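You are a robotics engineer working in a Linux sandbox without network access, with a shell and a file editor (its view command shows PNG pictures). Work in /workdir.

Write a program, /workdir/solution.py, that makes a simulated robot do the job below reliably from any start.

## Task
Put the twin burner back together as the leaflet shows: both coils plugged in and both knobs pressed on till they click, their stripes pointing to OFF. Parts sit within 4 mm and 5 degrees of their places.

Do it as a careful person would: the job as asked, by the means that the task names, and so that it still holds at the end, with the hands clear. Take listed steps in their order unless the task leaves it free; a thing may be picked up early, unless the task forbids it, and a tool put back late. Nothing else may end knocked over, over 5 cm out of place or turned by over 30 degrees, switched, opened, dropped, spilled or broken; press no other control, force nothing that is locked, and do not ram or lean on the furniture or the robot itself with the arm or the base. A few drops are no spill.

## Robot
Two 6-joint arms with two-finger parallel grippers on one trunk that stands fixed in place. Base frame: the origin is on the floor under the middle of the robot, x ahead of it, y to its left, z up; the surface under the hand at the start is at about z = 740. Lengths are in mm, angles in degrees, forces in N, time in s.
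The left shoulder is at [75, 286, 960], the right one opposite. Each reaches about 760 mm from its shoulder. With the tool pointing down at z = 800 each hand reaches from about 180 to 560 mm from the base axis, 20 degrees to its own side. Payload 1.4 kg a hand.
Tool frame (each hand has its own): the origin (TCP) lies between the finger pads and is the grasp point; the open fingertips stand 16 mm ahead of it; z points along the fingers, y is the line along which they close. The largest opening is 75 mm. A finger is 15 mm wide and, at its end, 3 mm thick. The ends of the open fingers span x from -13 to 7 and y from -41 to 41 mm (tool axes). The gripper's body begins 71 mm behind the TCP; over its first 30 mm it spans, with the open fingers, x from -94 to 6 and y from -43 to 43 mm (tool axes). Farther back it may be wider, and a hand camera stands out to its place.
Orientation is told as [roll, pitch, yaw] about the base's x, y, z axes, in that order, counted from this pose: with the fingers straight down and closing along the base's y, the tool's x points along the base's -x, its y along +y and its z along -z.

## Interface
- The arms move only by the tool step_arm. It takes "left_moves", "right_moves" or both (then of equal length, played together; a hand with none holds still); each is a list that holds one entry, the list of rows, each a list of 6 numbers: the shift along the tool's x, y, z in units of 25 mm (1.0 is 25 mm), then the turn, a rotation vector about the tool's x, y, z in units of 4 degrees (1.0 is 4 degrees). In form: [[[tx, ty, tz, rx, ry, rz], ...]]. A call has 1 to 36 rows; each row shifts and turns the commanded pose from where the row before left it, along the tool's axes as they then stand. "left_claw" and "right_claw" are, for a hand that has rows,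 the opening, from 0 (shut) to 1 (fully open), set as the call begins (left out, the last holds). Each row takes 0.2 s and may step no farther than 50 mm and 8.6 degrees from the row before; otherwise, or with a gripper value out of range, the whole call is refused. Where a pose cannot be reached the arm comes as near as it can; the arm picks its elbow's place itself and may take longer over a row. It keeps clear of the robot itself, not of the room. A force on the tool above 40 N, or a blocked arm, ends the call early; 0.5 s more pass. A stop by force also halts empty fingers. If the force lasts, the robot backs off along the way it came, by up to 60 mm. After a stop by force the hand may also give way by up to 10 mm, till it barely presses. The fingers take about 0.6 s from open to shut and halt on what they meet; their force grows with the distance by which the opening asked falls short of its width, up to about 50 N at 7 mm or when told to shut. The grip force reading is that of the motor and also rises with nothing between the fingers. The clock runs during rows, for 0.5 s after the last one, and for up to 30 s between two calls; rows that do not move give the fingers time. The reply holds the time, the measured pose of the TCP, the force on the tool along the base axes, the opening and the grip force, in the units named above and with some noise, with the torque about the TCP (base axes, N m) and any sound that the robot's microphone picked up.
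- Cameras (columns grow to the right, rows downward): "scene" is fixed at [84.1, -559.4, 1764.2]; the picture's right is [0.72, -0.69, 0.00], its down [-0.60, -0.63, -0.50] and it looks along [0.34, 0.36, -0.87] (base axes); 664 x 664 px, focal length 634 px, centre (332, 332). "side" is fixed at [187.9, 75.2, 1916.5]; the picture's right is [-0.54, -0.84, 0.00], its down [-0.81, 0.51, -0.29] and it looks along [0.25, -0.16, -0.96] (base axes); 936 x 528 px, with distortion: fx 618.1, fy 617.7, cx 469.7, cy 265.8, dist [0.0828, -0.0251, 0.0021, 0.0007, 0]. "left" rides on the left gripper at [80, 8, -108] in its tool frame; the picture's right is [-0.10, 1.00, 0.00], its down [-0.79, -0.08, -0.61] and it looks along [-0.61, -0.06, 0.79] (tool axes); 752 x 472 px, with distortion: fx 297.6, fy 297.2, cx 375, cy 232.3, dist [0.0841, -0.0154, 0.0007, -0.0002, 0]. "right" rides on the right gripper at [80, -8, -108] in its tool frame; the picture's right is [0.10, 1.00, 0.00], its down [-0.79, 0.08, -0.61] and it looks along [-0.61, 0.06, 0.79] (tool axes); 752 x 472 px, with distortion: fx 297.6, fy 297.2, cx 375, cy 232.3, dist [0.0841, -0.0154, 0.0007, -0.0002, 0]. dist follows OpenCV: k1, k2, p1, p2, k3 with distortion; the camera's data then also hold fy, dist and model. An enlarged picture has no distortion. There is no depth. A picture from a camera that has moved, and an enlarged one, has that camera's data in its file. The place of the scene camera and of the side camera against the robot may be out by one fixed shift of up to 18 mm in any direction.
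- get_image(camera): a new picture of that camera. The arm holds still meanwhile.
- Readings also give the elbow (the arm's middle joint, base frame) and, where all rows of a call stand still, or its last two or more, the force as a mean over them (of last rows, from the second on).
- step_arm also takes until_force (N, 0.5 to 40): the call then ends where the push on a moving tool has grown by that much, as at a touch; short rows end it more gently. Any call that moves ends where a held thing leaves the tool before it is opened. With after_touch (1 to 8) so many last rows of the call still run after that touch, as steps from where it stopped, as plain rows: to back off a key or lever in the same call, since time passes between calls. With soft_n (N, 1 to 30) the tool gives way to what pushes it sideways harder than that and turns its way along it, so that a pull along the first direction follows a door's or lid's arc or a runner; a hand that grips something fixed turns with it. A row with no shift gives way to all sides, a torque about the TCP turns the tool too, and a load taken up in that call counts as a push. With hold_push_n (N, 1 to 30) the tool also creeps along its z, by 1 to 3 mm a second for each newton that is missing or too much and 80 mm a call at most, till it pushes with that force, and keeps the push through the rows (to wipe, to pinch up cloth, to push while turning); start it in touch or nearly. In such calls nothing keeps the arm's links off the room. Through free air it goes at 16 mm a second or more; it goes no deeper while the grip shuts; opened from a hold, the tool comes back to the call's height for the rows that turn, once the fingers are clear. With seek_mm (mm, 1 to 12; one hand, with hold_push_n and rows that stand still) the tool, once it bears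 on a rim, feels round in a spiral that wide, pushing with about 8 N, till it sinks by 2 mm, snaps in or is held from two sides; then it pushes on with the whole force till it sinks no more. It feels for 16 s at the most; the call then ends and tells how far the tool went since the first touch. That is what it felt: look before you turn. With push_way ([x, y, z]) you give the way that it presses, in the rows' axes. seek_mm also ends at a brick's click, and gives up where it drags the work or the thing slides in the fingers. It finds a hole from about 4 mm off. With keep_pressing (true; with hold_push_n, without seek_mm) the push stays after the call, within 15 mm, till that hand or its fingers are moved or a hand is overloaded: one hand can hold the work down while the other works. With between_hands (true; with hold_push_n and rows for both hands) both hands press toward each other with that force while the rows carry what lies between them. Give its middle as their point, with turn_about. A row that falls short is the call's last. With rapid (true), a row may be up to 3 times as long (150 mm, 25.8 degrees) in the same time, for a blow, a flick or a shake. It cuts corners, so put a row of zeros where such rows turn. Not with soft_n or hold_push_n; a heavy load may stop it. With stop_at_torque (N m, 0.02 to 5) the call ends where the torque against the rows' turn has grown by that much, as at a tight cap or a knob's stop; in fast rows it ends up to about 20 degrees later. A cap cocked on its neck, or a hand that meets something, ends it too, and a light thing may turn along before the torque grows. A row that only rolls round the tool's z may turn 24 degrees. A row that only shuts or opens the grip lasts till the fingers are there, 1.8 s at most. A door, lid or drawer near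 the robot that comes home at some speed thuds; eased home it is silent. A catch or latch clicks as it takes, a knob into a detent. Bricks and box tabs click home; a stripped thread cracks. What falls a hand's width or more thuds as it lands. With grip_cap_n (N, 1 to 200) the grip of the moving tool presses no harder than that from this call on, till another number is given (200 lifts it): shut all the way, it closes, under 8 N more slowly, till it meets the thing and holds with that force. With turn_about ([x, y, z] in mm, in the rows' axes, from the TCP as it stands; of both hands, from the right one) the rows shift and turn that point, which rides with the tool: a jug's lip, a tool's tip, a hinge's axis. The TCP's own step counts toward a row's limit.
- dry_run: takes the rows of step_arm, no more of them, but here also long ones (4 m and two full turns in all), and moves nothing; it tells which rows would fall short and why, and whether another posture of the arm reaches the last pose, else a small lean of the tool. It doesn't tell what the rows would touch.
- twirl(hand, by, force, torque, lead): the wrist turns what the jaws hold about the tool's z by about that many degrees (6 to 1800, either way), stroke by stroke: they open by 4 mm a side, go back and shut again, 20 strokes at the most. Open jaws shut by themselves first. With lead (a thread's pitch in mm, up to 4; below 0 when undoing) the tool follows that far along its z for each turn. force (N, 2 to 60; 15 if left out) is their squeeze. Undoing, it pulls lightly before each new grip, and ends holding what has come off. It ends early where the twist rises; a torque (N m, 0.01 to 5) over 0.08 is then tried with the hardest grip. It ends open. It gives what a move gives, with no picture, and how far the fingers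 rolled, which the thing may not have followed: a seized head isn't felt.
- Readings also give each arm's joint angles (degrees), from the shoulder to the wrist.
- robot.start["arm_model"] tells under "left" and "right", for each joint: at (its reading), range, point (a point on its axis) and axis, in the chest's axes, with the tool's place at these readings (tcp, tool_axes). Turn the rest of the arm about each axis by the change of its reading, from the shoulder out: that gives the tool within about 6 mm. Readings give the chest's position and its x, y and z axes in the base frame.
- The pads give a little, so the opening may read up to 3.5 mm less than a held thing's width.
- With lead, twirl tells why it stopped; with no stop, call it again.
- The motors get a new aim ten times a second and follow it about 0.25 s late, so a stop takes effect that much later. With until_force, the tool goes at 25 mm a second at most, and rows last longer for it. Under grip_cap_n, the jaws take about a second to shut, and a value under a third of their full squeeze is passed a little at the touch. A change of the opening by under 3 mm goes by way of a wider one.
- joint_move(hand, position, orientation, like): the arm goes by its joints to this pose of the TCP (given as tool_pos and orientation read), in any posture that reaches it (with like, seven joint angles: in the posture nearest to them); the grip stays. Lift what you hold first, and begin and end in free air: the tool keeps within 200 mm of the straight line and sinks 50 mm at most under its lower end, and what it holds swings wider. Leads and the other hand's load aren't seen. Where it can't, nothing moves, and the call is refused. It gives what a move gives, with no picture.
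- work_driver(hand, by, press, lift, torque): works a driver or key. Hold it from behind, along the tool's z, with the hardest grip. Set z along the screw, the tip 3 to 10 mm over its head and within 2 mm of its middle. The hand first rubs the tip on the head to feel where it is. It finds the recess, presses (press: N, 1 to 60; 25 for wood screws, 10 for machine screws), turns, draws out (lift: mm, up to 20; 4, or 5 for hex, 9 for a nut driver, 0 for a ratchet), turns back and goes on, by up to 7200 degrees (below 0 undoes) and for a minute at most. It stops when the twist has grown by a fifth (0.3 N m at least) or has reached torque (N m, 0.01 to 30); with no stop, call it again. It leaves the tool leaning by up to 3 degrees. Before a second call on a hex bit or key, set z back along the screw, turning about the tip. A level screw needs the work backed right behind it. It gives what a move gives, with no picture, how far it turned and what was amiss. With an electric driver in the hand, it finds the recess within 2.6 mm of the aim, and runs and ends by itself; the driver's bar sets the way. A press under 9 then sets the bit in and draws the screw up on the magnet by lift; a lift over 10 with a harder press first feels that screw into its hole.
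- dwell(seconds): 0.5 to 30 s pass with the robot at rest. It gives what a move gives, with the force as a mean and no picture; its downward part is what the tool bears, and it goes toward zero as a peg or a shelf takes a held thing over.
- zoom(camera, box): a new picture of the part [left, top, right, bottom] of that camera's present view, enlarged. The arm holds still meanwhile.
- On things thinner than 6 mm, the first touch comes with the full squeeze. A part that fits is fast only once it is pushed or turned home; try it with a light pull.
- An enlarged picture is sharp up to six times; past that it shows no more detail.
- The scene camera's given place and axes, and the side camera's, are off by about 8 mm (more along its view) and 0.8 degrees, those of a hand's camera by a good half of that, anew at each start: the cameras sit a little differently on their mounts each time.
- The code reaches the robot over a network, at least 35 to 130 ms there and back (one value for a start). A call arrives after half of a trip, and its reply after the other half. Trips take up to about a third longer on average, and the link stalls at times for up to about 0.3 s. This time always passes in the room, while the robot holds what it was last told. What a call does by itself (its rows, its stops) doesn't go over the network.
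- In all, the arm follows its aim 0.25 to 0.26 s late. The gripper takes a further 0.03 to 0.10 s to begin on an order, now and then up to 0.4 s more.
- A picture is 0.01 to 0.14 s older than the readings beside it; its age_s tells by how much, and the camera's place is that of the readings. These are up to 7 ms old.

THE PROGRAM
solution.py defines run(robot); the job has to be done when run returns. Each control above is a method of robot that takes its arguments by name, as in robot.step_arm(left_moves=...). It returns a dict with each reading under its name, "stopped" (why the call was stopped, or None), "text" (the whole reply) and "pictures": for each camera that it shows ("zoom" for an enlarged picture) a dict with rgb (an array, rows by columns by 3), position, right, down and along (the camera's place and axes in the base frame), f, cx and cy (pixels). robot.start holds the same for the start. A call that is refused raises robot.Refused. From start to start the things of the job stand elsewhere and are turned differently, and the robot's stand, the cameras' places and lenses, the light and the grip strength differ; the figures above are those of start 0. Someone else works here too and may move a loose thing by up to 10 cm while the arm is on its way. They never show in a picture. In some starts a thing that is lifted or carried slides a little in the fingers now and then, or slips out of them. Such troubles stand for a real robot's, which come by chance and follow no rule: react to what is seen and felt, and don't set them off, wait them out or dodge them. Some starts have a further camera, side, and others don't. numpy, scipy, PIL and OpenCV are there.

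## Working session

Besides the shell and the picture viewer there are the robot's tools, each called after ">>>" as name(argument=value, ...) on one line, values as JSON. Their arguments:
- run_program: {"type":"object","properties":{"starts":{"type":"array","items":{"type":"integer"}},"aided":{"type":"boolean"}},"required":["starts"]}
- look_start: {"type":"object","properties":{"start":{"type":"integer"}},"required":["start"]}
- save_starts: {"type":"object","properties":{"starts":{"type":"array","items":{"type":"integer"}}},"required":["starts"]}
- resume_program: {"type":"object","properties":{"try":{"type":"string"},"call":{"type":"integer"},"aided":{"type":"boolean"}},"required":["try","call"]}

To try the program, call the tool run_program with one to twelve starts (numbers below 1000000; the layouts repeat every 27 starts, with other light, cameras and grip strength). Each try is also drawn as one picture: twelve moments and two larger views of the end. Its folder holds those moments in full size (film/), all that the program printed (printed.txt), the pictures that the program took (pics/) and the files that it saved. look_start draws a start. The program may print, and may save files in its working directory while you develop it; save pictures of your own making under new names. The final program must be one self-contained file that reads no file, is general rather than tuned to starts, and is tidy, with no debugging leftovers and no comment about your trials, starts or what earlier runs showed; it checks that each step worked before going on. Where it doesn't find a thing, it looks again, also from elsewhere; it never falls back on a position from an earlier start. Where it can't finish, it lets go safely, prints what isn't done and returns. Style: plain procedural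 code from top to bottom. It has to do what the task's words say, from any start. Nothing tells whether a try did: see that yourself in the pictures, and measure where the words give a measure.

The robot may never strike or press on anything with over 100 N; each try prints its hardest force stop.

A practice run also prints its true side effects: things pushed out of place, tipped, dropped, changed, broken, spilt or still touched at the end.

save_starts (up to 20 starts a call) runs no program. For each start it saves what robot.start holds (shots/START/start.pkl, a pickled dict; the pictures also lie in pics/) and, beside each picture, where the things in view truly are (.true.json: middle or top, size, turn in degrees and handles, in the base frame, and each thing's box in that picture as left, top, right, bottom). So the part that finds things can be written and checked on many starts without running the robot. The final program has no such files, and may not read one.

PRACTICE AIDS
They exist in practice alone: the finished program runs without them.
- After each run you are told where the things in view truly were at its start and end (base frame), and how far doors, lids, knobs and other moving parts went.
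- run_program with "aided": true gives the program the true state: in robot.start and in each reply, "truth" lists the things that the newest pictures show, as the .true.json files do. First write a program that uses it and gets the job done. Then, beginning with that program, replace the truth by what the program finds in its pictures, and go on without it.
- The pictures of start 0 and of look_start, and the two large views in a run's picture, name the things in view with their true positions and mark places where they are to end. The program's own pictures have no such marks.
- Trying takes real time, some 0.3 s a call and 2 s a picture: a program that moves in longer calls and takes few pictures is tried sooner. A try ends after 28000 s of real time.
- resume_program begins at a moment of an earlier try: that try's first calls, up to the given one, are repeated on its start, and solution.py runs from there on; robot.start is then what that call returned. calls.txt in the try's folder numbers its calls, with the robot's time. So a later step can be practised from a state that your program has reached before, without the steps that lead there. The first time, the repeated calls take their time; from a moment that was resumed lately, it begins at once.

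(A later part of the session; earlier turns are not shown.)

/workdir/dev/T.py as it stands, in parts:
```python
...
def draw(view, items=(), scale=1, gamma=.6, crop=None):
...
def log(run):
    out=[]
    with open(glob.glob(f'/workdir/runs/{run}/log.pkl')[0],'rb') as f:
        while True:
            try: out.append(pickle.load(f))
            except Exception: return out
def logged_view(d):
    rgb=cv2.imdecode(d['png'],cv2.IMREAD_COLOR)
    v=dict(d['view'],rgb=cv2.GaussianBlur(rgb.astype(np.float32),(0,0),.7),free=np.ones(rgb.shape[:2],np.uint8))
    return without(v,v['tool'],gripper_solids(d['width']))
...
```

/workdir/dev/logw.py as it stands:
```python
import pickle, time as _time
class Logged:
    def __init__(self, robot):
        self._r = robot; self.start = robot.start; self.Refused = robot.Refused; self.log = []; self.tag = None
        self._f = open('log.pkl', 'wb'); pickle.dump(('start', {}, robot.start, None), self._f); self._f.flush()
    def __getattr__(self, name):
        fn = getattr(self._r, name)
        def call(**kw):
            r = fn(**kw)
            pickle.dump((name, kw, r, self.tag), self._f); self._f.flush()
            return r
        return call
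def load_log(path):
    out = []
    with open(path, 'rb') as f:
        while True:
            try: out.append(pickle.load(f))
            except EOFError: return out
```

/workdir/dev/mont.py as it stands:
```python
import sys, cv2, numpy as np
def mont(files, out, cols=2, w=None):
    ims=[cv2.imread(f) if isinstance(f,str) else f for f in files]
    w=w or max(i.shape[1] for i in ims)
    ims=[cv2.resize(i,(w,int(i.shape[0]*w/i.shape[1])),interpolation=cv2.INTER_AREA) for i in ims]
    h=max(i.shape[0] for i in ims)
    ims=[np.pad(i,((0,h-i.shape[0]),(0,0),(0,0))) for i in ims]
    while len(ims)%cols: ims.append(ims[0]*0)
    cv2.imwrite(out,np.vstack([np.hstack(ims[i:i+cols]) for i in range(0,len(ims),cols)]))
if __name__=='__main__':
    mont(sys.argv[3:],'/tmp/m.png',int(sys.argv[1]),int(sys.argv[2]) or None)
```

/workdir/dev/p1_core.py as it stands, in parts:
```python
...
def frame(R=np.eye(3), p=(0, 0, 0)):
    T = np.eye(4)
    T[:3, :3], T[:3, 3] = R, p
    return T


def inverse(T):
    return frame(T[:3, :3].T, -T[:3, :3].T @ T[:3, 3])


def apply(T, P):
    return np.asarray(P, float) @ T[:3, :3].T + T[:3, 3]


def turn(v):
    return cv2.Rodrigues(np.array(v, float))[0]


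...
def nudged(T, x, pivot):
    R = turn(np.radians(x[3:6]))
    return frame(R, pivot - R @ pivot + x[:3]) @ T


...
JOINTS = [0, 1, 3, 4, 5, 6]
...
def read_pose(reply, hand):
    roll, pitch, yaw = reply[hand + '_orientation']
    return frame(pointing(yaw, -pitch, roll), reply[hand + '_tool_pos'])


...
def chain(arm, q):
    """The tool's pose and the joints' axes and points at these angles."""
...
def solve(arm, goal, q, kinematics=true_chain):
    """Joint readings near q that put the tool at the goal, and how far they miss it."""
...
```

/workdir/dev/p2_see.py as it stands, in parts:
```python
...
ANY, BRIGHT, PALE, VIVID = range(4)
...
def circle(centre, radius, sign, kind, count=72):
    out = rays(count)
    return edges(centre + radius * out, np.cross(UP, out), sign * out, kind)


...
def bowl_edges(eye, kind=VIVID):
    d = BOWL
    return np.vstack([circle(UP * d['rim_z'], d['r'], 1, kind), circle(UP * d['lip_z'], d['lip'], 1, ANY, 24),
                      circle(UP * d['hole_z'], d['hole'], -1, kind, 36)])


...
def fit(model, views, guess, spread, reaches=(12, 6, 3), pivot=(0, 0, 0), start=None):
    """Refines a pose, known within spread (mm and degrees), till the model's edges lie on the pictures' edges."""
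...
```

```bash
cd /workdir; dev/py - <<'E'
from T import *
L=log('008_start0')
for tag,d in L:
    if tag=='call' and d['call'] in (55,103,104,120,126): print(d['call'],len((d['kw'].get('left_moves') or d['kw'].get('right_moves'))[0]),d['reply']['text'][:900],'\n')
for tag,d in L:
    if tag=='play' and d['hand']=='right':
        print(d['call'],d['by'][:5],'move',np.degrees(d['want']-d['q0']).round(1),'trail',np.degrees(d['aim']-d['q']).round(1),'err',np.degrees(d['q']-d['want']).round(1))
E
```

```text
55 4 t: 109.9
left_tool_pos: [376.1, 123.9, 814.2]
left_orientation: [-1.3, -1.7, -12.5]
left_ft_force: [1.1, 0.6, 0.9]
left_mean force: [1.04, 1.62, 14.16]
left_moment: [0.0, 0.0, 0.02]
left_width: 25.5
left_grip_force: 0.1
left_joint angles: [27.0, 35.5, 0.0, 96.4, 46.1, 89.2, 14.5]
left_elbow: [216.3, 219.8, 1175.6]
right_tool_pos: [291.3, -422.5, 968.3]
right_orientation: [0.4, -0.6, -20.0]
right_ft_force: [0.3, -0.2, 0.2]
right_mean force: [4.65, -2.31, 0.58]
right_moment: [-0.01, -0.01, -0.01]
right_width: 74.7
right_grip_force: 0.0
right_joint angles: [-27.1, 6.8, 0.0, 99.9, 72.8, 89.5, -7.0]
right_elbow: [105.6, -323.0, 1222.4]
left joints allow a turn about the tool's z of: [140.0, -100.0]
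chest position: [0.0, 0.0, 960.1]
chest axes: [[1.0, 0.0, 0.0], [0.0, 1.0, 0.0], [0.0, 0.0, 1.0]]
stops so far: 1, the hardest at 40 N
stopped in row 1 (left hand): the force on the tool passed its 

103 12 t: 170.7
left_tool_pos: [563.1, 218.2, 882.5]
left_orientation: [-2.1, -10.5, 0.6]
left_ft_force: [-5.4, 1.5, -1.2]
left_moment: [-0.12, -0.57, -0.09]
left_width: 16.1
left_grip_force: 50.6
left_joint angles: [8.3, 68.8, 0.0, 18.5, 82.0, 89.6, 8.8]
left_elbow: [323.3, 259.6, 1054.8]
left hand out of reach, approached as far as the arm can: row 1 (row 1: joint 4 at its end (1 is at the shoulder); short by 4.0 mm and 0.0 degrees)
right_tool_pos: [295.0, -426.8, 965.7]
right_orientation: [0.4, -0.1, -19.3]
right_ft_force: [5.8, -1.9, 0.9]
right_moment: [0.0, -0.07, -0.06]
right_width: 26.6
right_grip_force: 0.0
right_joint angles: [-27.3, 8.4, 0.0, 98.8, 72.7, 89.6, -8.0]
right_elbow: [112.2, -327.1, 1222.6]
left joints allow a turn about the tool's z of: [130.0, -110.0]
chest position: [0.0, 0.0, 960.1]
chest axes: [[1.0, 0.0, 0.0], [0.0, 1.0, 0.0], [0.0, 0.0, 1.0]]
stops so far: 1, the ha 

104 23 t: 175.9
left_tool_pos: [253.0, 265.0, 794.4]
left_orientation: [8.1, 4.7, -11.7]
left_ft_force: [7.3, 0.2, -3.5]
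left_mean force: [6.93, -0.27, -3.36]
left_moment: [-0.12, 0.15, -0.08]
left_width: 16.1
left_grip_force: 49.5
left_joint angles: [15.9, 15.4, 0.0, 135.8, 34.1, 97.8, 4.2]
left_elbow: [146.7, 274.3, 1210.8]
right_tool_pos: [294.8, -426.4, 965.6]
right_orientation: [0.4, -0.1, -19.3]
right_ft_force: [5.3, -1.9, -0.1]
right_mean force: [5.32, -2.18, 0.77]
right_moment: [-0.04, -0.05, -0.07]
right_width: 26.6
right_grip_force: 0.1
right_joint angles: [-27.3, 8.3, 0.0, 98.9, 72.7, 89.6, -8.0]
right_elbow: [112.2, -327.1, 1222.6]
left joints allow a turn about the tool's z of: [120.0, -120.0]
chest position: [0.0, 0.0, 960.1]
chest axes: [[1.0, 0.0, 0.0], [0.0, 1.0, 0.0], [0.0, 0.0, 1.0]]
stops so far: 1, the hardest at 40 N 

120 10 t: 200.5
left_tool_pos: [183.4, 196.5, 804.0]
left_orientation: [6.7, 3.9, -12.9]
left_ft_force: [5.3, -3.3, -3.7]
left_mean force: [5.27, -3.28, -3.36]
left_moment: [0.0, -0.2, 0.04]
left_width: 23.2
left_grip_force: 0.0
left_joint angles: [37.9, 7.3, 0.0, 142.8, 36.2, 94.4, 25.1]
left_elbow: [101.8, 269.0, 1224.9]
right_tool_pos: [476.1, -385.0, 972.9]
right_orientation: [1.8, -9.6, -12.5]
right_ft_force: [-11.4, 2.2, -6.2]
right_mean force: [-11.94, 2.16, -5.05]
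right_moment: [-0.16, -0.06, 0.07]
right_width: 0.1
right_grip_force: 35.4
right_joint angles: [-12.3, 37.3, 0.0, 55.7, 77.4, 88.2, 0.3]
right_elbow: [235.0, -337.3, 1174.3]
right joints allow a turn about the tool's z of: [120.0, -120.0]
chest position: [0.0, 0.0, 960.1]
chest axes: [[1.0, 0.0, 0.0], [0.0, 1.0, 0.0], [0.0, 0.0, 1.0]]
stops so far: 2, the hardest at 40 N 

126 5 t: 208.1
left_tool_pos: [182.3, 197.1, 804.3]
left_orientation: [6.8, 4.1, -13.0]
left_ft_force: [4.7, -2.1, -3.5]
left_mean force: [5.29, -2.33, -3.57]
left_moment: [0.0, -0.18, 0.07]
left_width: 23.2
left_grip_force: 0.0
left_joint angles: [38.0, 7.2, 0.0, 142.9, 36.5, 94.4, 25.1]
left_elbow: [101.8, 269.0, 1224.9]
right_tool_pos: [501.0, -496.6, 791.6]
right_orientation: [-2.0, 4.6, -74.4]
right_ft_force: [-4.7, 3.1, 1.7]
right_mean force: [-5.83, 2.39, 1.68]
right_moment: [-0.11, -0.05, -0.08]
right_width: 36.1
right_grip_force: 0.1
right_joint angles: [-28.4, 80.2, 0.0, 18.3, 86.1, 88.0, 45.8]
right_elbow: [307.3, -434.7, 1002.8]
right joints allow a turn about the tool's z of: [70.0, 0.0]
chest position: [0.0, 0.0, 960.1]
chest axes: [[1.0, 0.0, 0.0], [0.0, 1.0, 0.0], [0.0, 0.0, 1.0]]
stops so far: 2, the hardest at 40 N 

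2 swing move [ 12.1   1.7   8.8 -11.1  -0.1  31.3] trail [ 0.3  0.9  0.9 -1.3 -0.7  1.6] err [ 0.2  0.7  0.1  0.1 -0.3 -0.7]
16 swing move [ 65.    9.6 -18.2   6.3   0.3  20.9] trail [ 0.1  1.1 -0.9  0.8  0.9  0.5] err [ 0.4  0.1 -0.1  0.4  0.1  0.5]
18 swing move [ 6.1 14.1 -5.9 -4.2 -4.  25.9] trail [ 0.3  1.5 -1.3 -0.8 -1.1  0.6] err [ 0.2 -0.3  0.3 -0.3  0.   0.4]
20 swing move [ -17.2   -9.2   11.7   -6.2    6.4 -138.2] trail [-0.3 -1.5  0.7 -0.8  1.1 -0.7] err [-0.2 -0.2  0.2 -0.2 -0.  -0. ]
22 swing move [-18.9 -16.6  18.4   2.8  -2.4  75.8] trail [-0.4 -1.2  0.8  1.  -1.   0.6] err [-0.1 -0.6  0.1  0.2  0.   0.4]
24 swing move [ 27.8 -13.2  19.  -34.4  -2.3  18. ] trail [ 0.4 -1.1  0.8 -1.  -0.8  0.5] err [ 0.1 -0.7  0.1 -0.  -0.2  0.5]
26 swing move [-23.2  56.7 -77.   45.7   1.4 -88.7] trail [-0.2  1.5 -1.1  0.6  1.1 -0.7] err [-0.3 -0.4 -0.1  0.5 -0.   0. ]
28 swing move [-40.3 -39.4  49.   -9.5   0.1  84.3] trail [-0.3 -1.4  1.   0.7  0.4  1. ] err [-0.2 -0.3 -0.1  0.3  0.6  0. ]
59 swing move [ 2.9 -5.   1.8  6.4 -0.6  7.8] trail [ 0.5 -2.   1.2  1.6 -0.6  1.5] err [ 0.   0.3 -0.2 -0.5 -0.4 -0.5]
62 swing move [ -4.5  17.2  11.7 -29.8   0.8  16. ] trail [-0.8 -0.2  1.9 -1.4  1.2  1.6] err [ 0.3  1.3 -0.8  0.4 -0.1 -0.6]
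63 glide move [-0.3  1.6  3.2 -5.6  0.1  0.6] trail [-0.8 -0.4  2.  -0.8  1.3  1.1] err [ 0.1  1.4 -0.7 -0.3 -0.  -0. ]
65 glide move [-0.4  1.7  4.5 -7.8  0.3 -0.2] trail [-0.8 -0.5  2.3 -1.   1.3 -0.5] err [ 0.2  0.7 -0.6  0.2 -0.2 -0.2]
67 glide move [-0.1  1.1  1.9 -3.6  0.3  0.2] trail [-0.8 -0.2  2.  -0.7  1.2  0.7] err [-0.  -0.1  0.1 -0.1 -0.1  0.4]
70 glide move [-0.  -2.2 -0.9  3.  -0.   0. ] trail [-0.8 -3.  -0.3  1.3  0.7  0.3] err [ 0.   0.4 -0.3 -0.1  0.4  0.1]
72 glide move [-0.  -8.8 -6.5 15.1 -0.   0. ] trail [-0.7 -3.2 -0.1  2.3  0.7  0.3] err [-0.1  0.4 -0.3 -1.   0.   0.1]
73 swing move [ 66.1  14.2 -21.    7.8  -1.5   5.8] trail [ 0.4  0.7 -1.2  1.7 -0.2  1.5] err [-0.1 -1.   0.8  0.1 -0.4 -0.4]
74 glide move [ 0.1  2.5  1.1 -3.4  0.4  0.4] trail [0.4 0.9 0.5 0.3 1.3 1.6] err [-0.  -0.8  1.5 -0.6  0.  -0.3]
76 glide move [ 0.   3.3  1.  -4.4 -0.   0.3] trail [ 0.3  1.6  0.9 -0.7  0.7  1.3] err [ 0.  -1.   0.2  0.8  0.7  0.2]
78 settl move [ 0.   1.2  0.  -1.2 -0.6  0. ] trail [ 0.3  1.7  0.9 -1.  -0.8  1.1] err [ 0.  -0.5 -0.   0.5  0.4  0.2]
79 settl move [ 0.   0.5  0.  -0.5 -0.4 -0.4] trail [ 0.4  1.7  0.8 -0.9 -1.  -0.5] err [-0.1 -0.2  0.1  0.1  0.4  0.1]
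80 glide move [ 0.1  0.9  0.5 -1.4 -0.4 -0.1] trail [ 0.2  2.1  1.1 -1.3 -1.3 -0.4] err [ 0.1 -0.5 -0.2  0.5  0.4 -0.1]
83 glide move [-0.  -3.4 -3.3  6.7 -0.   0. ] trail [ 0.6 -1.9 -1.5  1.7 -0.8  0.6] err [-0.   0.3  0.4 -0.2 -0.9 -0.1]
85 swing move [-63.7 -25.2   5.9  18.5   0.4 -28.7] trail [-0.4 -3.   1.6  1.6  0.4 -0.1] err [-0.4  1.2 -0.9 -0.1  0.6 -0.3]
120 swing move [ 15.1  26.2 -39.7   4.   -0.5   7.6] trail [ 0.5 -1.6  2.2  0.5 -0.3  1.1] err [-0.1  2.6 -3.3  1.  -0.8  0.4]
125 swing move [-16.7  25.2 -16.1   3.1  -0.1  45.1] trail [-0.7 -5.8 11.5 -4.  -0.6  1.1] err [ -0.1   6.7 -12.3   4.8   0.    0.3]
126 glide move [ 0.3  4.9 -0.9 -3.2 -0.  -0.2] trail [-0.1 -7.9 16.3 -7.2 -0.5 -0.8] err [ 0.4  6.  -7.8  3.9 -0.   0.3]
128 glide move [-0.6 -0.8  4.1 -4.5  0.  -0.6] trail [0. 0. 0. 0. 0. 0.] err [ 0.1  0.8  2.   1.1 -0.4  0.5]
```

```bash
cd /workdir; cat > dev/sv.py <<'E'
from T import *
# sv.py run id,id,... [cols] [scale]
run=sys.argv[1]; ids=[int(x) for x in sys.argv[2].split(',')]; cols=int(sys.argv[3]) if len(sys.argv)>3 else 2; sc=float(sys.argv[4]) if len(sys.argv)>4 else 0.85
L=log(run); ims=[]
for i in ids:
    d=[d for t,d in L if t=='view' and d['view']['id']==i][0]
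    rgb=cv2.imdecode(d['png'],cv2.IMREAD_COLOR); im=(255*(rgb[...,::-1]/255)**.7).astype(np.uint8); s=sc*752/im.shape[1]
    im=cv2.resize(im,None,fx=s,fy=s,interpolation=cv2.INTER_AREA if s<1 else cv2.INTER_CUBIC)
    if 'raw' not in sys.argv:
      for t,f in L:
        if t=='fit':
            for j,u,h in f['U']:
                if j==i:
                    for p,k in zip(u,h): cv2.circle(im,tuple(int(x) for x in np.clip((p+.5)*s-.5,-5e3,5e3)*16),20,[(0,0,255),(0,255,0),(255,128,0)][k],-1,cv2.LINE_AA,4)
    cv2.putText(im,'%d c%d'%(i,d['call']),(4,16),0,.55,(0,255,255),2); ims.append(im)
h=max(i.shape[0] for i in ims); w=max(i.shape[1] for i in ims); M=np.zeros((h*((len(ims)+cols-1)//cols),w*cols,3),np.uint8)
for k,im in enumerate(ims): M[k//cols*h:k//cols*h+im.shape[0],k%cols*w:k%cols*w+im.shape[1]]=im
cv2.imwrite('/tmp/v.png',M)
E
dev/py dev/sv.py 008_start0 17,18,19,20,21,22; dev/py - <<'E'
from T import *
L=log('008_start0')
for tag,d in L:
    if tag=='start': print(d['start']['arm_model']['left']['range'])
    if tag=='call' and d['call'] in (55,103): print(d['call'],d['reply']['text'][850:],'\n',d['reply']['stopped'])
E
```

```text
[[-148.0, 173.0], [-88.0, 118.0], [0.0, 0.0], [2.0, 175.0], [-88.0, 88.0], [2.0, 178.0], [-118.0, 118.0]]
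55 ow 1 (left hand): the force on the tool passed its limit at 40 N (the readings are from after the stop); the commanded pose is now the measured one 
 stopped in row 1 (left hand): the force on the tool passed its limit at 40 N (the readings are from after the stop); the commanded pose is now the measured one
103 .0, 0.0], [0.0, 0.0, 1.0]]
stops so far: 1, the hardest at 40 N 
 None
```

View /tmp/v.png

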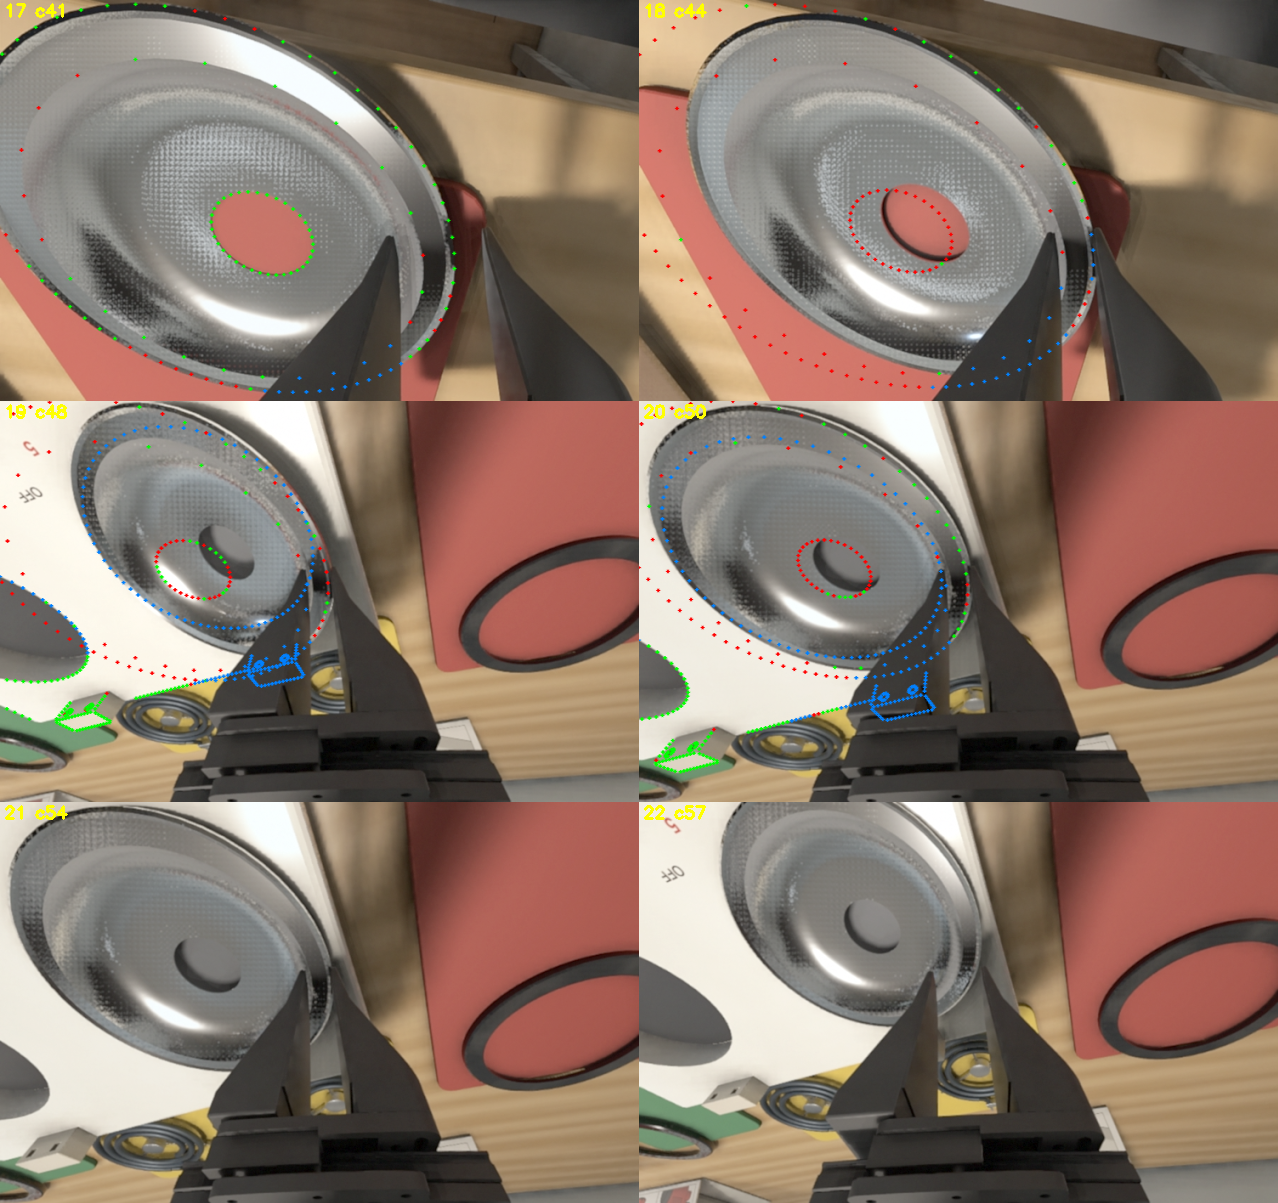

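```bash
cd /workdir; dev/py - <<'E'
from T import *
ims=[]
for run in ('008_start0','008_start4','008_start9'):
    L=log(run); V={d['view']['id']:d for t,d in L if t=='view'}
    n=0
    for k,(tag,d) in enumerate(L):
        if tag=='fit' and d['by']=='track_base' and d['U'] and n<4:
            n+=1
            f=L[k-1][1]; vd=V[d['U'][0][0]]; v=logged_view(vd); held=inverse(v['tool'])@f['guess']
            s=np.sign(held[1,3]); best=None
            for a in range(0,50,5):
                G=v['tool']@nudged(held,[0,0,0,s*a,0,0],np.array([0,0,12.]))
                r=fit(lambda e:bowl_edges(e,ANY),[v],G,(4,4,4,6,6,.01),(10,6,3,2),inverse(G)[:3,:3]@v['tool'][:3,:3]@[0,0,12]+(inverse(G)@v['tool'])[:3,3])
                if best is None or r['share']>best['share']: best=r
            H=inverse(v['tool'])@best['pose']
            print(run,vd['view']['id'],'w',vd['width'],'share %.2f'%best['share'],'centre',H[:3,3],'axis',H[:3,2],'roll %.1f'%np.degrees(np.arcsin(-H[1,2]*s)),'tip in bowl',apply(inverse(H),[[-2.5,s*vd['width']/2,16],[-2.5,-s*vd['width']/2,16]])[:,2],np.linalg.norm(apply(inverse(H),[[-2.5,s*vd['width']/2,16],[-2.5,-s*vd['width']/2,16]])[:,:2],axis=1))
            if n in(1,3): ims.append(draw(v,[(lambda e:bowl_edges(e,ANY),best['pose'])],1,.7,1.1))
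cv2.imwrite('/tmp/v.png',np.vstack([np.hstack(ims[:3]),np.hstack(ims[3:6])]))
E
```

```text
008_start0 19 w 13.1 share 0.70 centre [ -2.16 -61.42  55.08] axis [ 0.02 -0.32 -0.95] roll -18.8 tip in bowl [19.28 15.06] [64.54 76.94]
008_start0 20 w 13.4 share 0.78 centre [ -1.87 -68.25  39.77] axis [-0.01 -0.07 -1.  ] roll -3.7 tip in bowl [19.71 18.84] [62.97 76.34]
008_start0 29 w 14.4 share 0.78 centre [ -3.15 -68.1   43.04] axis [-0.01 -0.11 -0.99] roll -6.5 tip in bowl [19.94 18.3 ] [63.59 77.89]
008_start0 30 w 14.4 share 0.90 centre [ -2.15 -68.42  41.64] axis [-0.03 -0.1  -0.99] roll -5.7 tip in bowl [19.41 17.98] [63.47 77.8 ]
008_start4 19 w 14.6 share 0.90 centre [ -1.63 -64.69  43.99] axis [ 0.   -0.15 -0.99] roll -8.5 tip in bowl [19.19 17.04] [60.9  75.34]
008_start4 20 w 14.6 share 0.93 centre [ -1.96 -65.5   43.64] axis [ 0.01 -0.13 -0.99] roll -7.7 tip in bowl [19.63 17.69] [61.37 75.83]
008_start4 29 w 13.8 share 0.88 centre [  0.54 -65.84  46.6 ] axis [ 0.   -0.16 -0.99] roll -9.4 tip in bowl [20.51 18.25] [63.24 76.84]
008_start4 30 w 13.8 share 0.48 centre [ -0.96 -67.31  46.46] axis [ 0.04 -0.19 -0.98] roll -10.9 tip in bowl [18.43 15.83] [65.11 78.65]
008_start9 19 w 13.4 share 0.89 centre [-1.51 65.24 48.05] axis [ 0.01  0.19 -0.98] roll -11.1 tip in bowl [20.16 17.57] [63.63 76.78]
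008_start9 20 w 13.3 share 0.70 centre [-1.27 67.46 45.75] axis [ 0.02  0.16 -0.99] roll -9.1 tip in bowl [19.7  17.59] [64.78 77.91]
008_start9 29 w 13.4 share 0.82 centre [ -4.31 -65.48  45.67] axis [ 0.02 -0.17 -0.99] roll -9.7 tip in bowl [19.37 17.11] [62.95 76.16]
008_start9 30 w 13.5 share 0.91 centre [ -4.39 -67.25  42.33] axis [ 0.01 -0.13 -0.99] roll -7.6 tip in bowl [18.15 16.37] [63.47 76.85]
```

View /tmp/v.png

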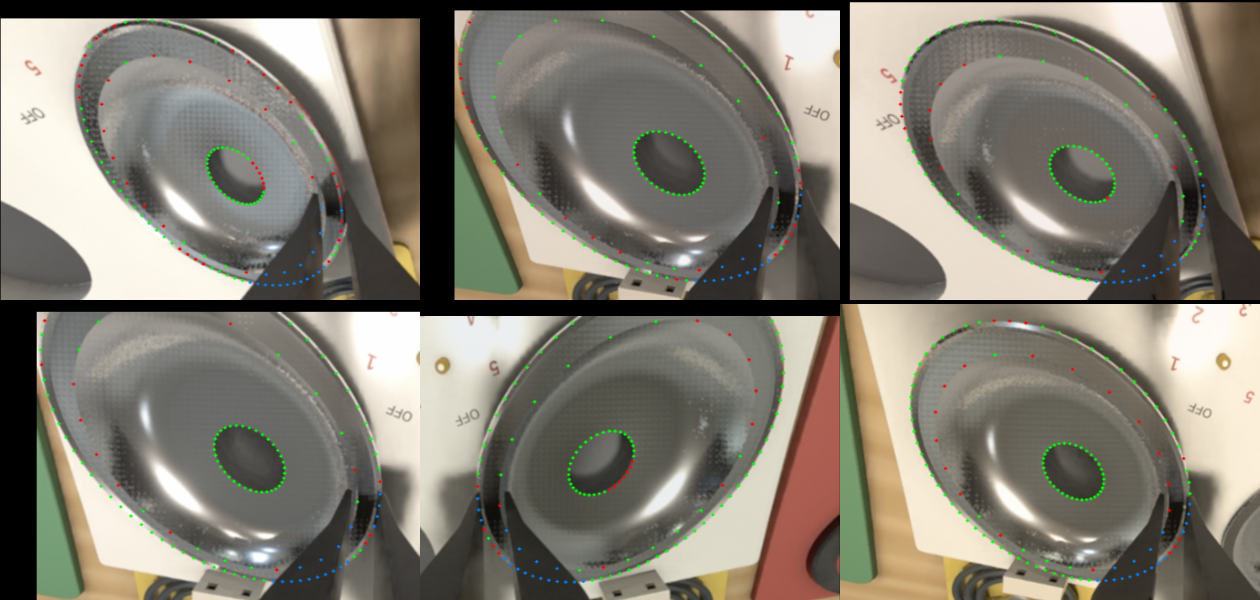

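```bash
cd /workdir; dev/py - <<'E'
from T import *
L=log('008_start0')
st=[d for t,d in L if t=='state'][0]['cell']['arms']
cmd={}
for tag,d in L:
    if tag=='call' and d['name']=='step_arm' and d['call']>=54:
        r=d['reply']
        for arm in st:
            h=arm['hand']; rows=d['kw'].get(h+'_moves')
            if r['stopped'] or 'out of reach' in r['text'] and rows: cmd[h]=read_pose(r,h); 
            elif rows and h in cmd:
                for x in rows[0]: cmd[h]=cmd[h]@frame(turn(np.radians(np.array(x[3:])*4)),np.array(x[:3])*25)
            if h in cmd and (rows or d['call']<60) and d['call'] not in range(62,84):
                j=np.radians(r[h+'_joint angles'])[JOINTS]; q=solve(arm,read_pose(r,h),j,chain)[0]; a=solve(arm,cmd[h],q,chain)[0]
                print(d['call'],h[0],'trail',np.degrees(a-q).round(1),'q-j',np.degrees(q-j).round(1),np.degrees(j).round(0),'STOP' if r['stopped'] else '')
E
grep -n "joint_move" dev/e[1-4].py dev/*.py | head
```

```text
55 l trail [0. 0. 0. 0. 0. 0.] q-j [ 0.   0.1 -0.  -0.  -0.  -0. ] [27. 36. 96. 46. 89. 15.] STOP
55 r trail [0. 0. 0. 0. 0. 0.] q-j [ 0.1 -0.   0.1 -0.1  0.  -0. ] [-27.   7. 100.  73.  90.  -7.] STOP
56 l trail [ 0.4 -2.  -1.3  1.3 -0.1  0.4] q-j [ 0.   0.   0.  -0.1 -0.  -0. ] [27. 32. 90. 56. 89. 15.] 
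56 r trail [0. 0. 0. 0. 0. 0.] q-j [ 0.1 -0.   0.1 -0.1  0.  -0. ] [-27.   7. 100.  73.  90.  -7.] 
58 l trail [-0.6 -1.8  0.9  1.3 -1.1 -0.9] q-j [ 0.   0.1 -0.1  0.   0.   0. ] [-26.   6.  94.  76.  90.  -4.] 
58 r trail [0. 0. 0. 0. 0. 0.] q-j [ 0.1 -0.   0.1 -0.1  0.  -0. ] [-27.   7. 100.  73.  90.  -7.] 
59 l trail [-0.6 -1.7  0.7  1.1 -1.  -0.6] q-j [ 0.   0.   0.1 -0.   0.   0. ] [-26.   6.  94.  76.  90.  -4.] 
59 r trail [ 0.6 -1.   0.9  0.7 -0.9  0.7] q-j [-0.   0.   0.1 -0.1  0.  -0. ] [-24.   2. 101.  79.  88.  -0.] 
85 r trail [-0.1 -1.8  1.2  0.7  0.  -0.7] q-j [ 0.  -0.   0.1 -0.  -0.1 -0.1] [-27.   9.  98.  72.  90.  -8.] 
86 l trail [ 0.3  1.9 -2.4  1.8  0.3  0.7] q-j [-0.  0.  0. -0.  0. -0.] [-5. 31. 65. 78. 89.  3.] 
89 l trail [ 0.2  1.5 -1.7  1.9  1.2  0.6] q-j [-0.  -0.   0.1 -0.   0.  -0. ] [ 6. 65. 35. 81. 91.  7.] 
90 l trail [-0.1  1.7 -0.3 -1.2 -0.8  0.1] q-j [ 0.  -0.1  0.1 -0.1  0.   0. ] [ 6. 70. 36. 75. 90.  8.] 
92 l trail [-0.1  1.  -0.   0.6 -0.9  0.2] q-j [ 0.   2.  -4.2  2.1  0.  -0.1] [ 6. 82. 18. 80. 90.  8.] 
94 l trail [ 0.3  0.6  0.  -1.3 -0.6  0.2] q-j [ 0.   0.2 -0.3  0.2 -0.   0. ] [ 6. 82. 20. 78. 90.  8.] 
95 l trail [ 0.3  1.1 -0.7 -2.7 -2.   0.1] q-j [ 0.  -0.1  0.1 -0.1 -0.   0. ] [ 6. 82. 21. 78. 89.  8.] 
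96 l trail [ 0.2  2.4 -2.8 -0.6 -1.2  0.1] q-j [ 0.1 -0.   0.1 -0.1  0.  -0. ] [ 6. 80. 23. 74. 88.  8.] 
97 l trail [ 0.2  2.1 -2.1 -0.8  1.3  0.3] q-j [ 0.  -0.1  0.1 -0.1  0.1  0. ] [ 6. 80. 23. 74. 88.  8.] 
99 l trail [ 0.2  1.7 -1.3 -1.3  0.1  0.3] q-j [ 0.   0.5 -0.9  0.4  0.1 -0. ] [ 6. 80. 23. 74. 90.  8.] 
100 l trail [ 0.3  4.4 -8.7  5.   0.2  0.4] q-j [-0.   0.4 -0.8  0.4 -0.  -0. ] [ 6. 81. 20. 75. 90.  8.] 
102 l trail [ 0.5 -2.  -1.6  2.8  0.2  0.7] q-j [ 0.   0.1 -0.2  0.1 -0.   0. ] [ 6. 70. 26. 80. 90.  8.] 
103 l trail [0. 0. 0. 0. 0. 0.] q-j [ 0.  -0.7  1.4 -0.8 -0.  -0. ] [ 8. 69. 18. 82. 90.  9.] 
104 l trail [-0.5  3.4  0.2 -9.8  1.9 -0.9] q-j [-0.   0.1 -0.  -0.1 -0.1  0. ] [ 16.  15. 136.  34.  98.   4.] 
106 l trail [0. 0. 0. 0. 0. 0.] q-j [ 0.  0. -0.  0.  0.  0.] [ 43.  12. 139.  34. 101.  23.] 
107 l trail [0. 0. 0. 0. 0. 0.] q-j [ 0.   0.  -0.   0.   0.   0.1] [ 43.  12. 139.  34. 101.  23.] 
109 l trail [0. 0. 0. 0. 0. 0.] q-j [ 0.  0. -0.  0.  0.  0.] [ 43.  12. 139.  34. 101.  24.] 
110 l trail [0. 0. 0. 0. 0. 0.] q-j [ 0.1 -0.1  0.  -0.   0.   0.1] [ 43.  12. 139.  34. 101.  24.] 
111 l trail [0. 0. 0. 0. 0. 0.] q-j [ 0.   0.  -0.1  0.   0.  -0. ] [ 34.  22. 138.  29. 102.  27.] 
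112 l trail [0. 0. 0. 0. 0. 0.] q-j [ 0.  -0.   0.1 -0.   0.   0.1] [ 33.  22. 138.  29. 101.  27.] 
113 l trail [-0.5  1.3 -0.5 -0.4  0.4  0.4] q-j [ 0.  0. -0. -0. -0. -0.] [ 33.  23. 138.  29. 101.  27.] 
115 l trail [0. 0. 0. 0. 0. 0.] q-j [ 0.   0.  -0.  -0.  -0.1 -0.1] [ 33.  24. 138.  29. 102.  28.] STOP
116 l trail [0. 0. 0. 0. 0. 0.] q-j [ 0. -0.  0.  0. -0.  0.] [ 38.   8. 142.  36.  95.  26.] 
118 l trail [0. 0. 0. 0. 0. 0.] q-j [-0.   0.  -0.   0.  -0.1 -0.1] [ 38.   8. 143.  36.  95.  25.] 
119 l trail [0. 0. 0. 0. 0. 0.] q-j [ 0.1 -0.1  0.  -0.1 -0.  -0. ] [ 38.   7. 143.  36.  94.  25.] 
120 r trail [ 0.4  1.4 -1.1  0.8 -0.8  0.7] q-j [ 0.   0.  -0.1 -0.   0.  -0.1] [-12.  37.  56.  77.  88.   0.] 
123 l trail [0. 0. 0. 0. 0. 0.] q-j [-0.1  0.  -0.  -0.  -0.  -0.1] [ 38.   7. 143.  36.  94.  25.] 
124 l trail [0. 0. 0. 0. 0. 0.] q-j [-0.1 -0.  -0.  -0.  -0.  -0. ] [ 38.   7. 143.  36.  94.  25.] 
125 r trail [-0.2  1.1 -0.1  1.  -1.   1.2] q-j [-0.  -0.2  0.5 -0.3  0.   0.1] [-29.  70.  27.  86.  88.  46.] 
126 r trail [ 0.4  4.6 -7.1  2.1 -0.9 -0.7] q-j [-0.  -0.1  0.3 -0.2  0.1  0. ] [-28.  80.  18.  86.  88.  46.] 
128 r trail [0. 0. 0. 0. 0. 0.] q-j [ 0.  -0.2  0.4 -0.2 -0.   0. ] [-29.  80.  24.  83.  88.  46.] STOP
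```

```bash
cd /workdir; dev/py - <<'E'
from T import *
L=log('008_start0')
arm=[d for t,d in L if t=='state'][0]['cell']['arms'][0]
for e in (2,8,12,14,16,20,25,30,35,40,50):
    q=np.radians([0,60,e,60,90,0.]); T,ax,P=chain(arm,q); print(e,np.linalg.norm(P[3]-P[1]).round(1),end=' | ')
print(); print(chain(arm,np.radians([0,90,14,0,90,0.]))[2])
print(np.degrees(arm['offset']),np.degrees(arm['sag']))
E
dev/py dev/tl.py 008_start4 84 141 | cut -c1-170; dev/py dev/tl.py 008_start9 80 | cut -c1-170
```

```text
2 513.5 | 8 515.6 | 12 516.2 | 14 516.3 | 16 516.2 | 20 515.5 | 25 513.8 | 30 511.1 | 35 507.4 | 40 502.8 | 50 490.7 | 
[[ 60.   300.   919.2 ]
 [ 79.96 299.95 960.1 ]
 [343.92 300.03 960.06]
 [596.22 299.98 959.04]
 [677.52 300.06 979.46]
 [702.28 300.06 932.52]]
[-0.04  0.14  0.23 -0.38  0.86 -1.79] [0.   0.01 0.34 0.93 0.   0.  ]
84     {'left_claw': 0.0} w 0.2 F [-12.21, -1.31, -5.21]  []
84 153 play swing l [471.2 398.9 962.6] err [ 2.7 -2.3 -1.6 -0.3 -0.1  0.4]
85   view 33 l f298
86   view 34 l f738
86     fit <genexpr> 0.46 66 [513.7 500.8 740.9] yaw 0.0 tilt 1.9 d [ 3.7  0.7 -4.9 -1.8 -0.6 -0. ]
87 156 play swing l [289.8 423.  962.9] err [-0.2  3.   2.9  0.8  0.3  0.1]
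88     {'right_claw': 0.0} w 0.1 F [-11.45, -0.21, -4.83]  []
88 159 play swing r [ 458.7 -321.9  967.3] err [-1.8  1.1 -2.9  0.3  0.6  0.1]
89   view 35 r f298
90   view 36 r f755
90     fit <genexpr> 0.77 111 [ 547.1 -365.7  736. ] yaw 0.0 tilt 3.5 d [ 9.3 -4.8 -9.7  3.3  1.1  0. ]
91     {'right_claw': 0.48} w 35.9 F [-15.4, 6.4, -2.2]  []
91 163 play swing r [ 493.6 -431.5  843.8] err [-3.  -1.4 -0.2 -0.   0.6  0.1]
92     {'right_claw': 0.48} w 35.9 F [-12.24, 2.91, 1.22]  []
92 165 play glide r [ 507.  -431.6  797.6] err [ 0.8  1.4  0.8 -0.  -0.1  0.1]
93   view 37 r f487
93     fit <genexpr> 0.83 104 [ 547.9 -365.7  736.8] yaw 0.0 tilt 4.1 d [ 0.4 -0.3  0.5  0.4  0.5  0. ]
94 167 play glide r [ 506.9 -434.   766.7] err [-0.2 -0.8  0.2 -0.1 -0.  -0. ]
95   view 38 r f446
95     fit <genexpr> 0.84 98 [ 547.5 -368.7  737.1] yaw 0.0 tilt 4.0 d [-0.4 -2.9  0.3 -0.  -0.2 -0. ]
96 169 play glide r [ 504.9 -434.5  751.7] err [-1.9  1.5 -1.1  0.3  0.3  0.1]
97 170 play settle r [ 507.1 -435.7  751.7] err [ 0.6  0.3 -1.3  0.1  0.1 -0.1]
98 171 play settle r [ 505.5 -436.3  752.2] err [-1.6 -0.2 -0.7 -0.   0.2 -0. ]
99 173 play settle r [ 505.3 -436.4  752.2] err [-1.8 -0.1 -1.   0.2  0.3  0.2]
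100   view 39 r f416
100     fit <genexpr> 0.82 82 [ 545.9 -368.5  737.3] yaw 0.0 tilt 4.1 d [-1.6  0.2  0.2 -0.   0.3  0. ]
101     {'right_claw': 0.0} w 16.9 F [-15.1, 5.76, 0.92]  []
102 176 play glide r [ 505.2 -437.2  762.9] err [ 0.3 -0.8 -3.2 -0.3 -0.2 -0.1]
103   view 40 r f416
103     fit <genexpr> 0.64 62 [ 548.4 -372.5  748. ] yaw -0.3 tilt 3.6 d [ 2.4 -3.   0.5  0.1 -0.6 -0. ]
104 178 play glide r [ 495.8 -433.8  840.3] err [ 0.2  0.5 -1.7  0.1  0.4  0. ]
105 183 play swing r [336.2  92.7 837.3] err [-4.8 -1.7  0.2 -0.9  0.6  0.3]
106   view 41 r f298
106     fit <genexpr> 0.68 62 [352.2 167.8 817.9] yaw 21.8 tilt 1.0 d [-0.2  0.1  0.1  0.1 -0.2  0. ]
106     fit track_base 0.76 97 [359.8  71.8 789.3] yaw 1.6 tilt 0.3 d [-0.6  3.1  0.9  0.4 -0.1  0.2]
107 185 play glide r [340.3  94.7 815.7] err [-0.3 -2.4 -1.6 -0.5  0.1 -0.1]
108   view 42 r f298
108     fit <genexpr> 0.64 58 [356.7 169.9 797.7] yaw 21.6 tilt 0.4 d [-0.1 -0.3  0.4 -0.1  0.1 -0. ]
108     fit track_base 0.86 73 [360.4  70.1 788.1] yaw 1.4 tilt 0.3 d [ 0.6 -1.8 -1.2 -0.   0.1 -0.2]
109 187 play settle r [339.9  94.3 811.7] err [-1.3 -1.5 -3.9 -0.4  0.5  0.1]
110 188 play settle r [340.3  94.8 811.9] err [-1.  -1.2 -1.7 -0.3  0.3  0.1]
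111 189 play glide r [340.   94.5 812.2] err [-1.2 -1.2  5.6 -0.3  0.4  0. ]
112   view 43 r f298
113     {'right_claw': 0.3853333333333333} w 28.6 F [9.99, 11.81, 0.33]  []
114 193 play glide r [341.5  96.6 841. ] err [-1.6 -2.5 -5.1 -0.7  0.6  0. ]
115   view 44 r f298
115 STATE ring1 [360.38  70.06 788.09] 1.4057152093393288
116     {'right_claw': 0.0} w 0.3 F [11.86, -0.08, 3.74]  []
116 198 play swing r [ 460.4 -321.9  974.2] err [-0.1  0.4  4.  -0.  -0.4  0.1]
117   view 45 r f298
118 201 play swing r [ 290.4 -417.   965.3] err [ 0.4  3.   5.3 -0.2 -1.  -0.1]
119     {'left_claw': 0.0} w 0.2 F [-12.36, -1.86, -5.45]  []
119 203 play swing l [469.9 399.9 963.9] err [ 1.4 -2.1 -0.2 -0.1 -0.   0.4]
120   view 46 l f298
121   view 47 l f737
121     fit <genexpr> 0.51 74 [514.8 501.2 739.6] yaw 0.0 tilt 1.3 d [ 4.9  2.8 -5.8 -1.2 -0.3  0. ]
122 206 play swing l [289.7 421.1 963.4] err [-0.3  1.1  3.4  0.4 -0.5  0. ]
123     {'right_claw': 0.0} w 0.3 F [5.74, -2.23, 2.71]  []
123 208 play swing r [ 258.3 -322.1  987.4] err [-0.6  1.   5.4 -0.1 -1.6 -0. ]
124   view 48 r f298
125 211 play swing r [ 289.9 -420.6  955.1] err [-0.1 -0.6 -4.9  0.1  0.1  0.3]
126     {'left_claw': 0.0} w 0.2 F [-6.75, -4.67, -4.06]  []
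126 213 play swing l [283.5 416.1 974.9] err [ 1.6  0.3 -1.9  0.1  0.3  0.3]
127   view 49 l f298
128     {'right_claw': 0.0} w 0.3 F [-13.03, -7.44, -5.64]  []
128 217 play swing r [478.4 -83.1 957.7] err [-1.5  3.7  0.8  0.3  0.2  0.5]
129   view 50 r f298
130   view 51 r f1307
130     fit <genexpr> 0.33 47 [514.6 472.4 743.3] yaw -0.0 tilt 0.7 d [ 1.9  8.6 -4.1  0.6 -0.1  0. ]
131 222 play swing r [ 291.9 -421.1  964.1] err [ 1.9 -1.1  4.1 -0.8 -1.2 -0.1]
132     {'left_claw': 0.0} w 0.2 F [-11.64, 5.0, -4.46]  []
132 226 play swing l [494.3 160.3 960.1] err [ 3.4  1.6  1.7  0.6 -1.   0.1]
133   view 52 l f298
134 229 play swing l [291.8 421.6 961.3] err [ 1.8  1.6  1.3  0.5 -0.7  0. ]
135     {'right_claw': 0.0} w 0.3 F [-5.72, -5.78, -4.27]  []
135 233 play swing r [288.7 -97.  977.8] err [-2.2  2.4 -1.4  0.1  0.5  0.1]
136   view 53 r f298
137   view 54 r f1514
137     fit <genexpr> 0.56 31 [509.4 477.3 748. ] yaw 0.0 tilt 0.8 d [-0.5 -0.8 -0.3 -0.6 -0.6 -0. ]
138 237 play swing r [ 294.2 -421.4  964.7] err [ 4.2 -1.4  4.7 -0.9 -1.4  0. ]
139     {'left_claw': 0.0} w 0.2 F [-6.65, 4.88, -4.02]  []
139 240 play swing l [299.3 171.1 973. ] err [-0.9 -4.  -2.3 -0.7  0.3  0.3]
140   view 55 l f298
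141   view 56 l f700
141     fit <genexpr> 0.65 41 [512.6 496.1 747.1] yaw 0.0 tilt 1.7 d [ 0.4  0.6 -1.1  1.1  1.3  0. ]
80     {'right_claw': 0.3426666666666667} w 26.0 F [-0.88, 0.54, 7.48]  []
81 142 play glide r [338.  -44.1 839.1] err [ 1.4 -0.1 -4.  -0.2  0.2 -0. ]
82   view 32 r f298
82 STATE bowl-1 [359.    -8.22 788.51] -2.8812595404550163
83 146 play swing r [ 291.1 -423.2  962.6] err [ 1.1 -3.2  2.6 -0.5 -0.5 -0.2]
84     {'left_claw': 0.0} w 0.0 F [-10.12, -1.39, -4.66]  []
84 149 play swing l [464.7 352.4 959.5] err [ 0.2 -1.3 -2.7  0.1  0.2 -0.3]
85   view 33 l f298
86   view 34 l f794
86     fit <genexpr> 0.59 80 [560.4 347.2 737.7] yaw -0.0 tilt 1.7 d [ 6.5  0.6 -9.   0.3 -1.7  0. ]
87     {'left_claw': 0.48} w 36.1 F [-15.8, -5.4, -1.2]  []
87 152 play swing l [513.6 418.6 843.8] err [-4.3  1.7 -0.2 -0.1  0.7 -0.1]
88     {'left_claw': 0.48} w 36.1 F [-4.63, -0.63, 1.99]  []
88 153 play glide l [534.5 418.  806.8] err [ 7.  -1.4  5.3  0.3 -1.6 -0.3]
89   view 35 l f514
89     fit <genexpr> 0.60 75 [564.8 347.8 736. ] yaw -0.0 tilt 0.9 d [ 4.2 -1.3 -2.2  0.1  0.8  0. ]
90 156 play glide l [541.3 424.  752. ] err [-2.2  1.2 -3.4 -0.2  0.7  0.2]
91   view 36 l f430
91     fit <genexpr> 0.06 6 [564.5 347.9 736.3] yaw -0.0 tilt 0.9 d [-0.3  0.   0.2 -0.1  0.  -0. ]
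```

```bash
cd /workdir; dev/py dev/sv.py 008_start4 34,47,39,41 2; cp /tmp/v.png /tmp/v1.png; dev/py dev/sv.py 008_start9 35,36 2; dev/py - <<'E'
import cv2,numpy as np
cv2.imwrite('/tmp/v.png',np.vstack([cv2.imread('/tmp/v1.png'),cv2.imread('/tmp/v.png')]))
E
```

```text
(no output)
```

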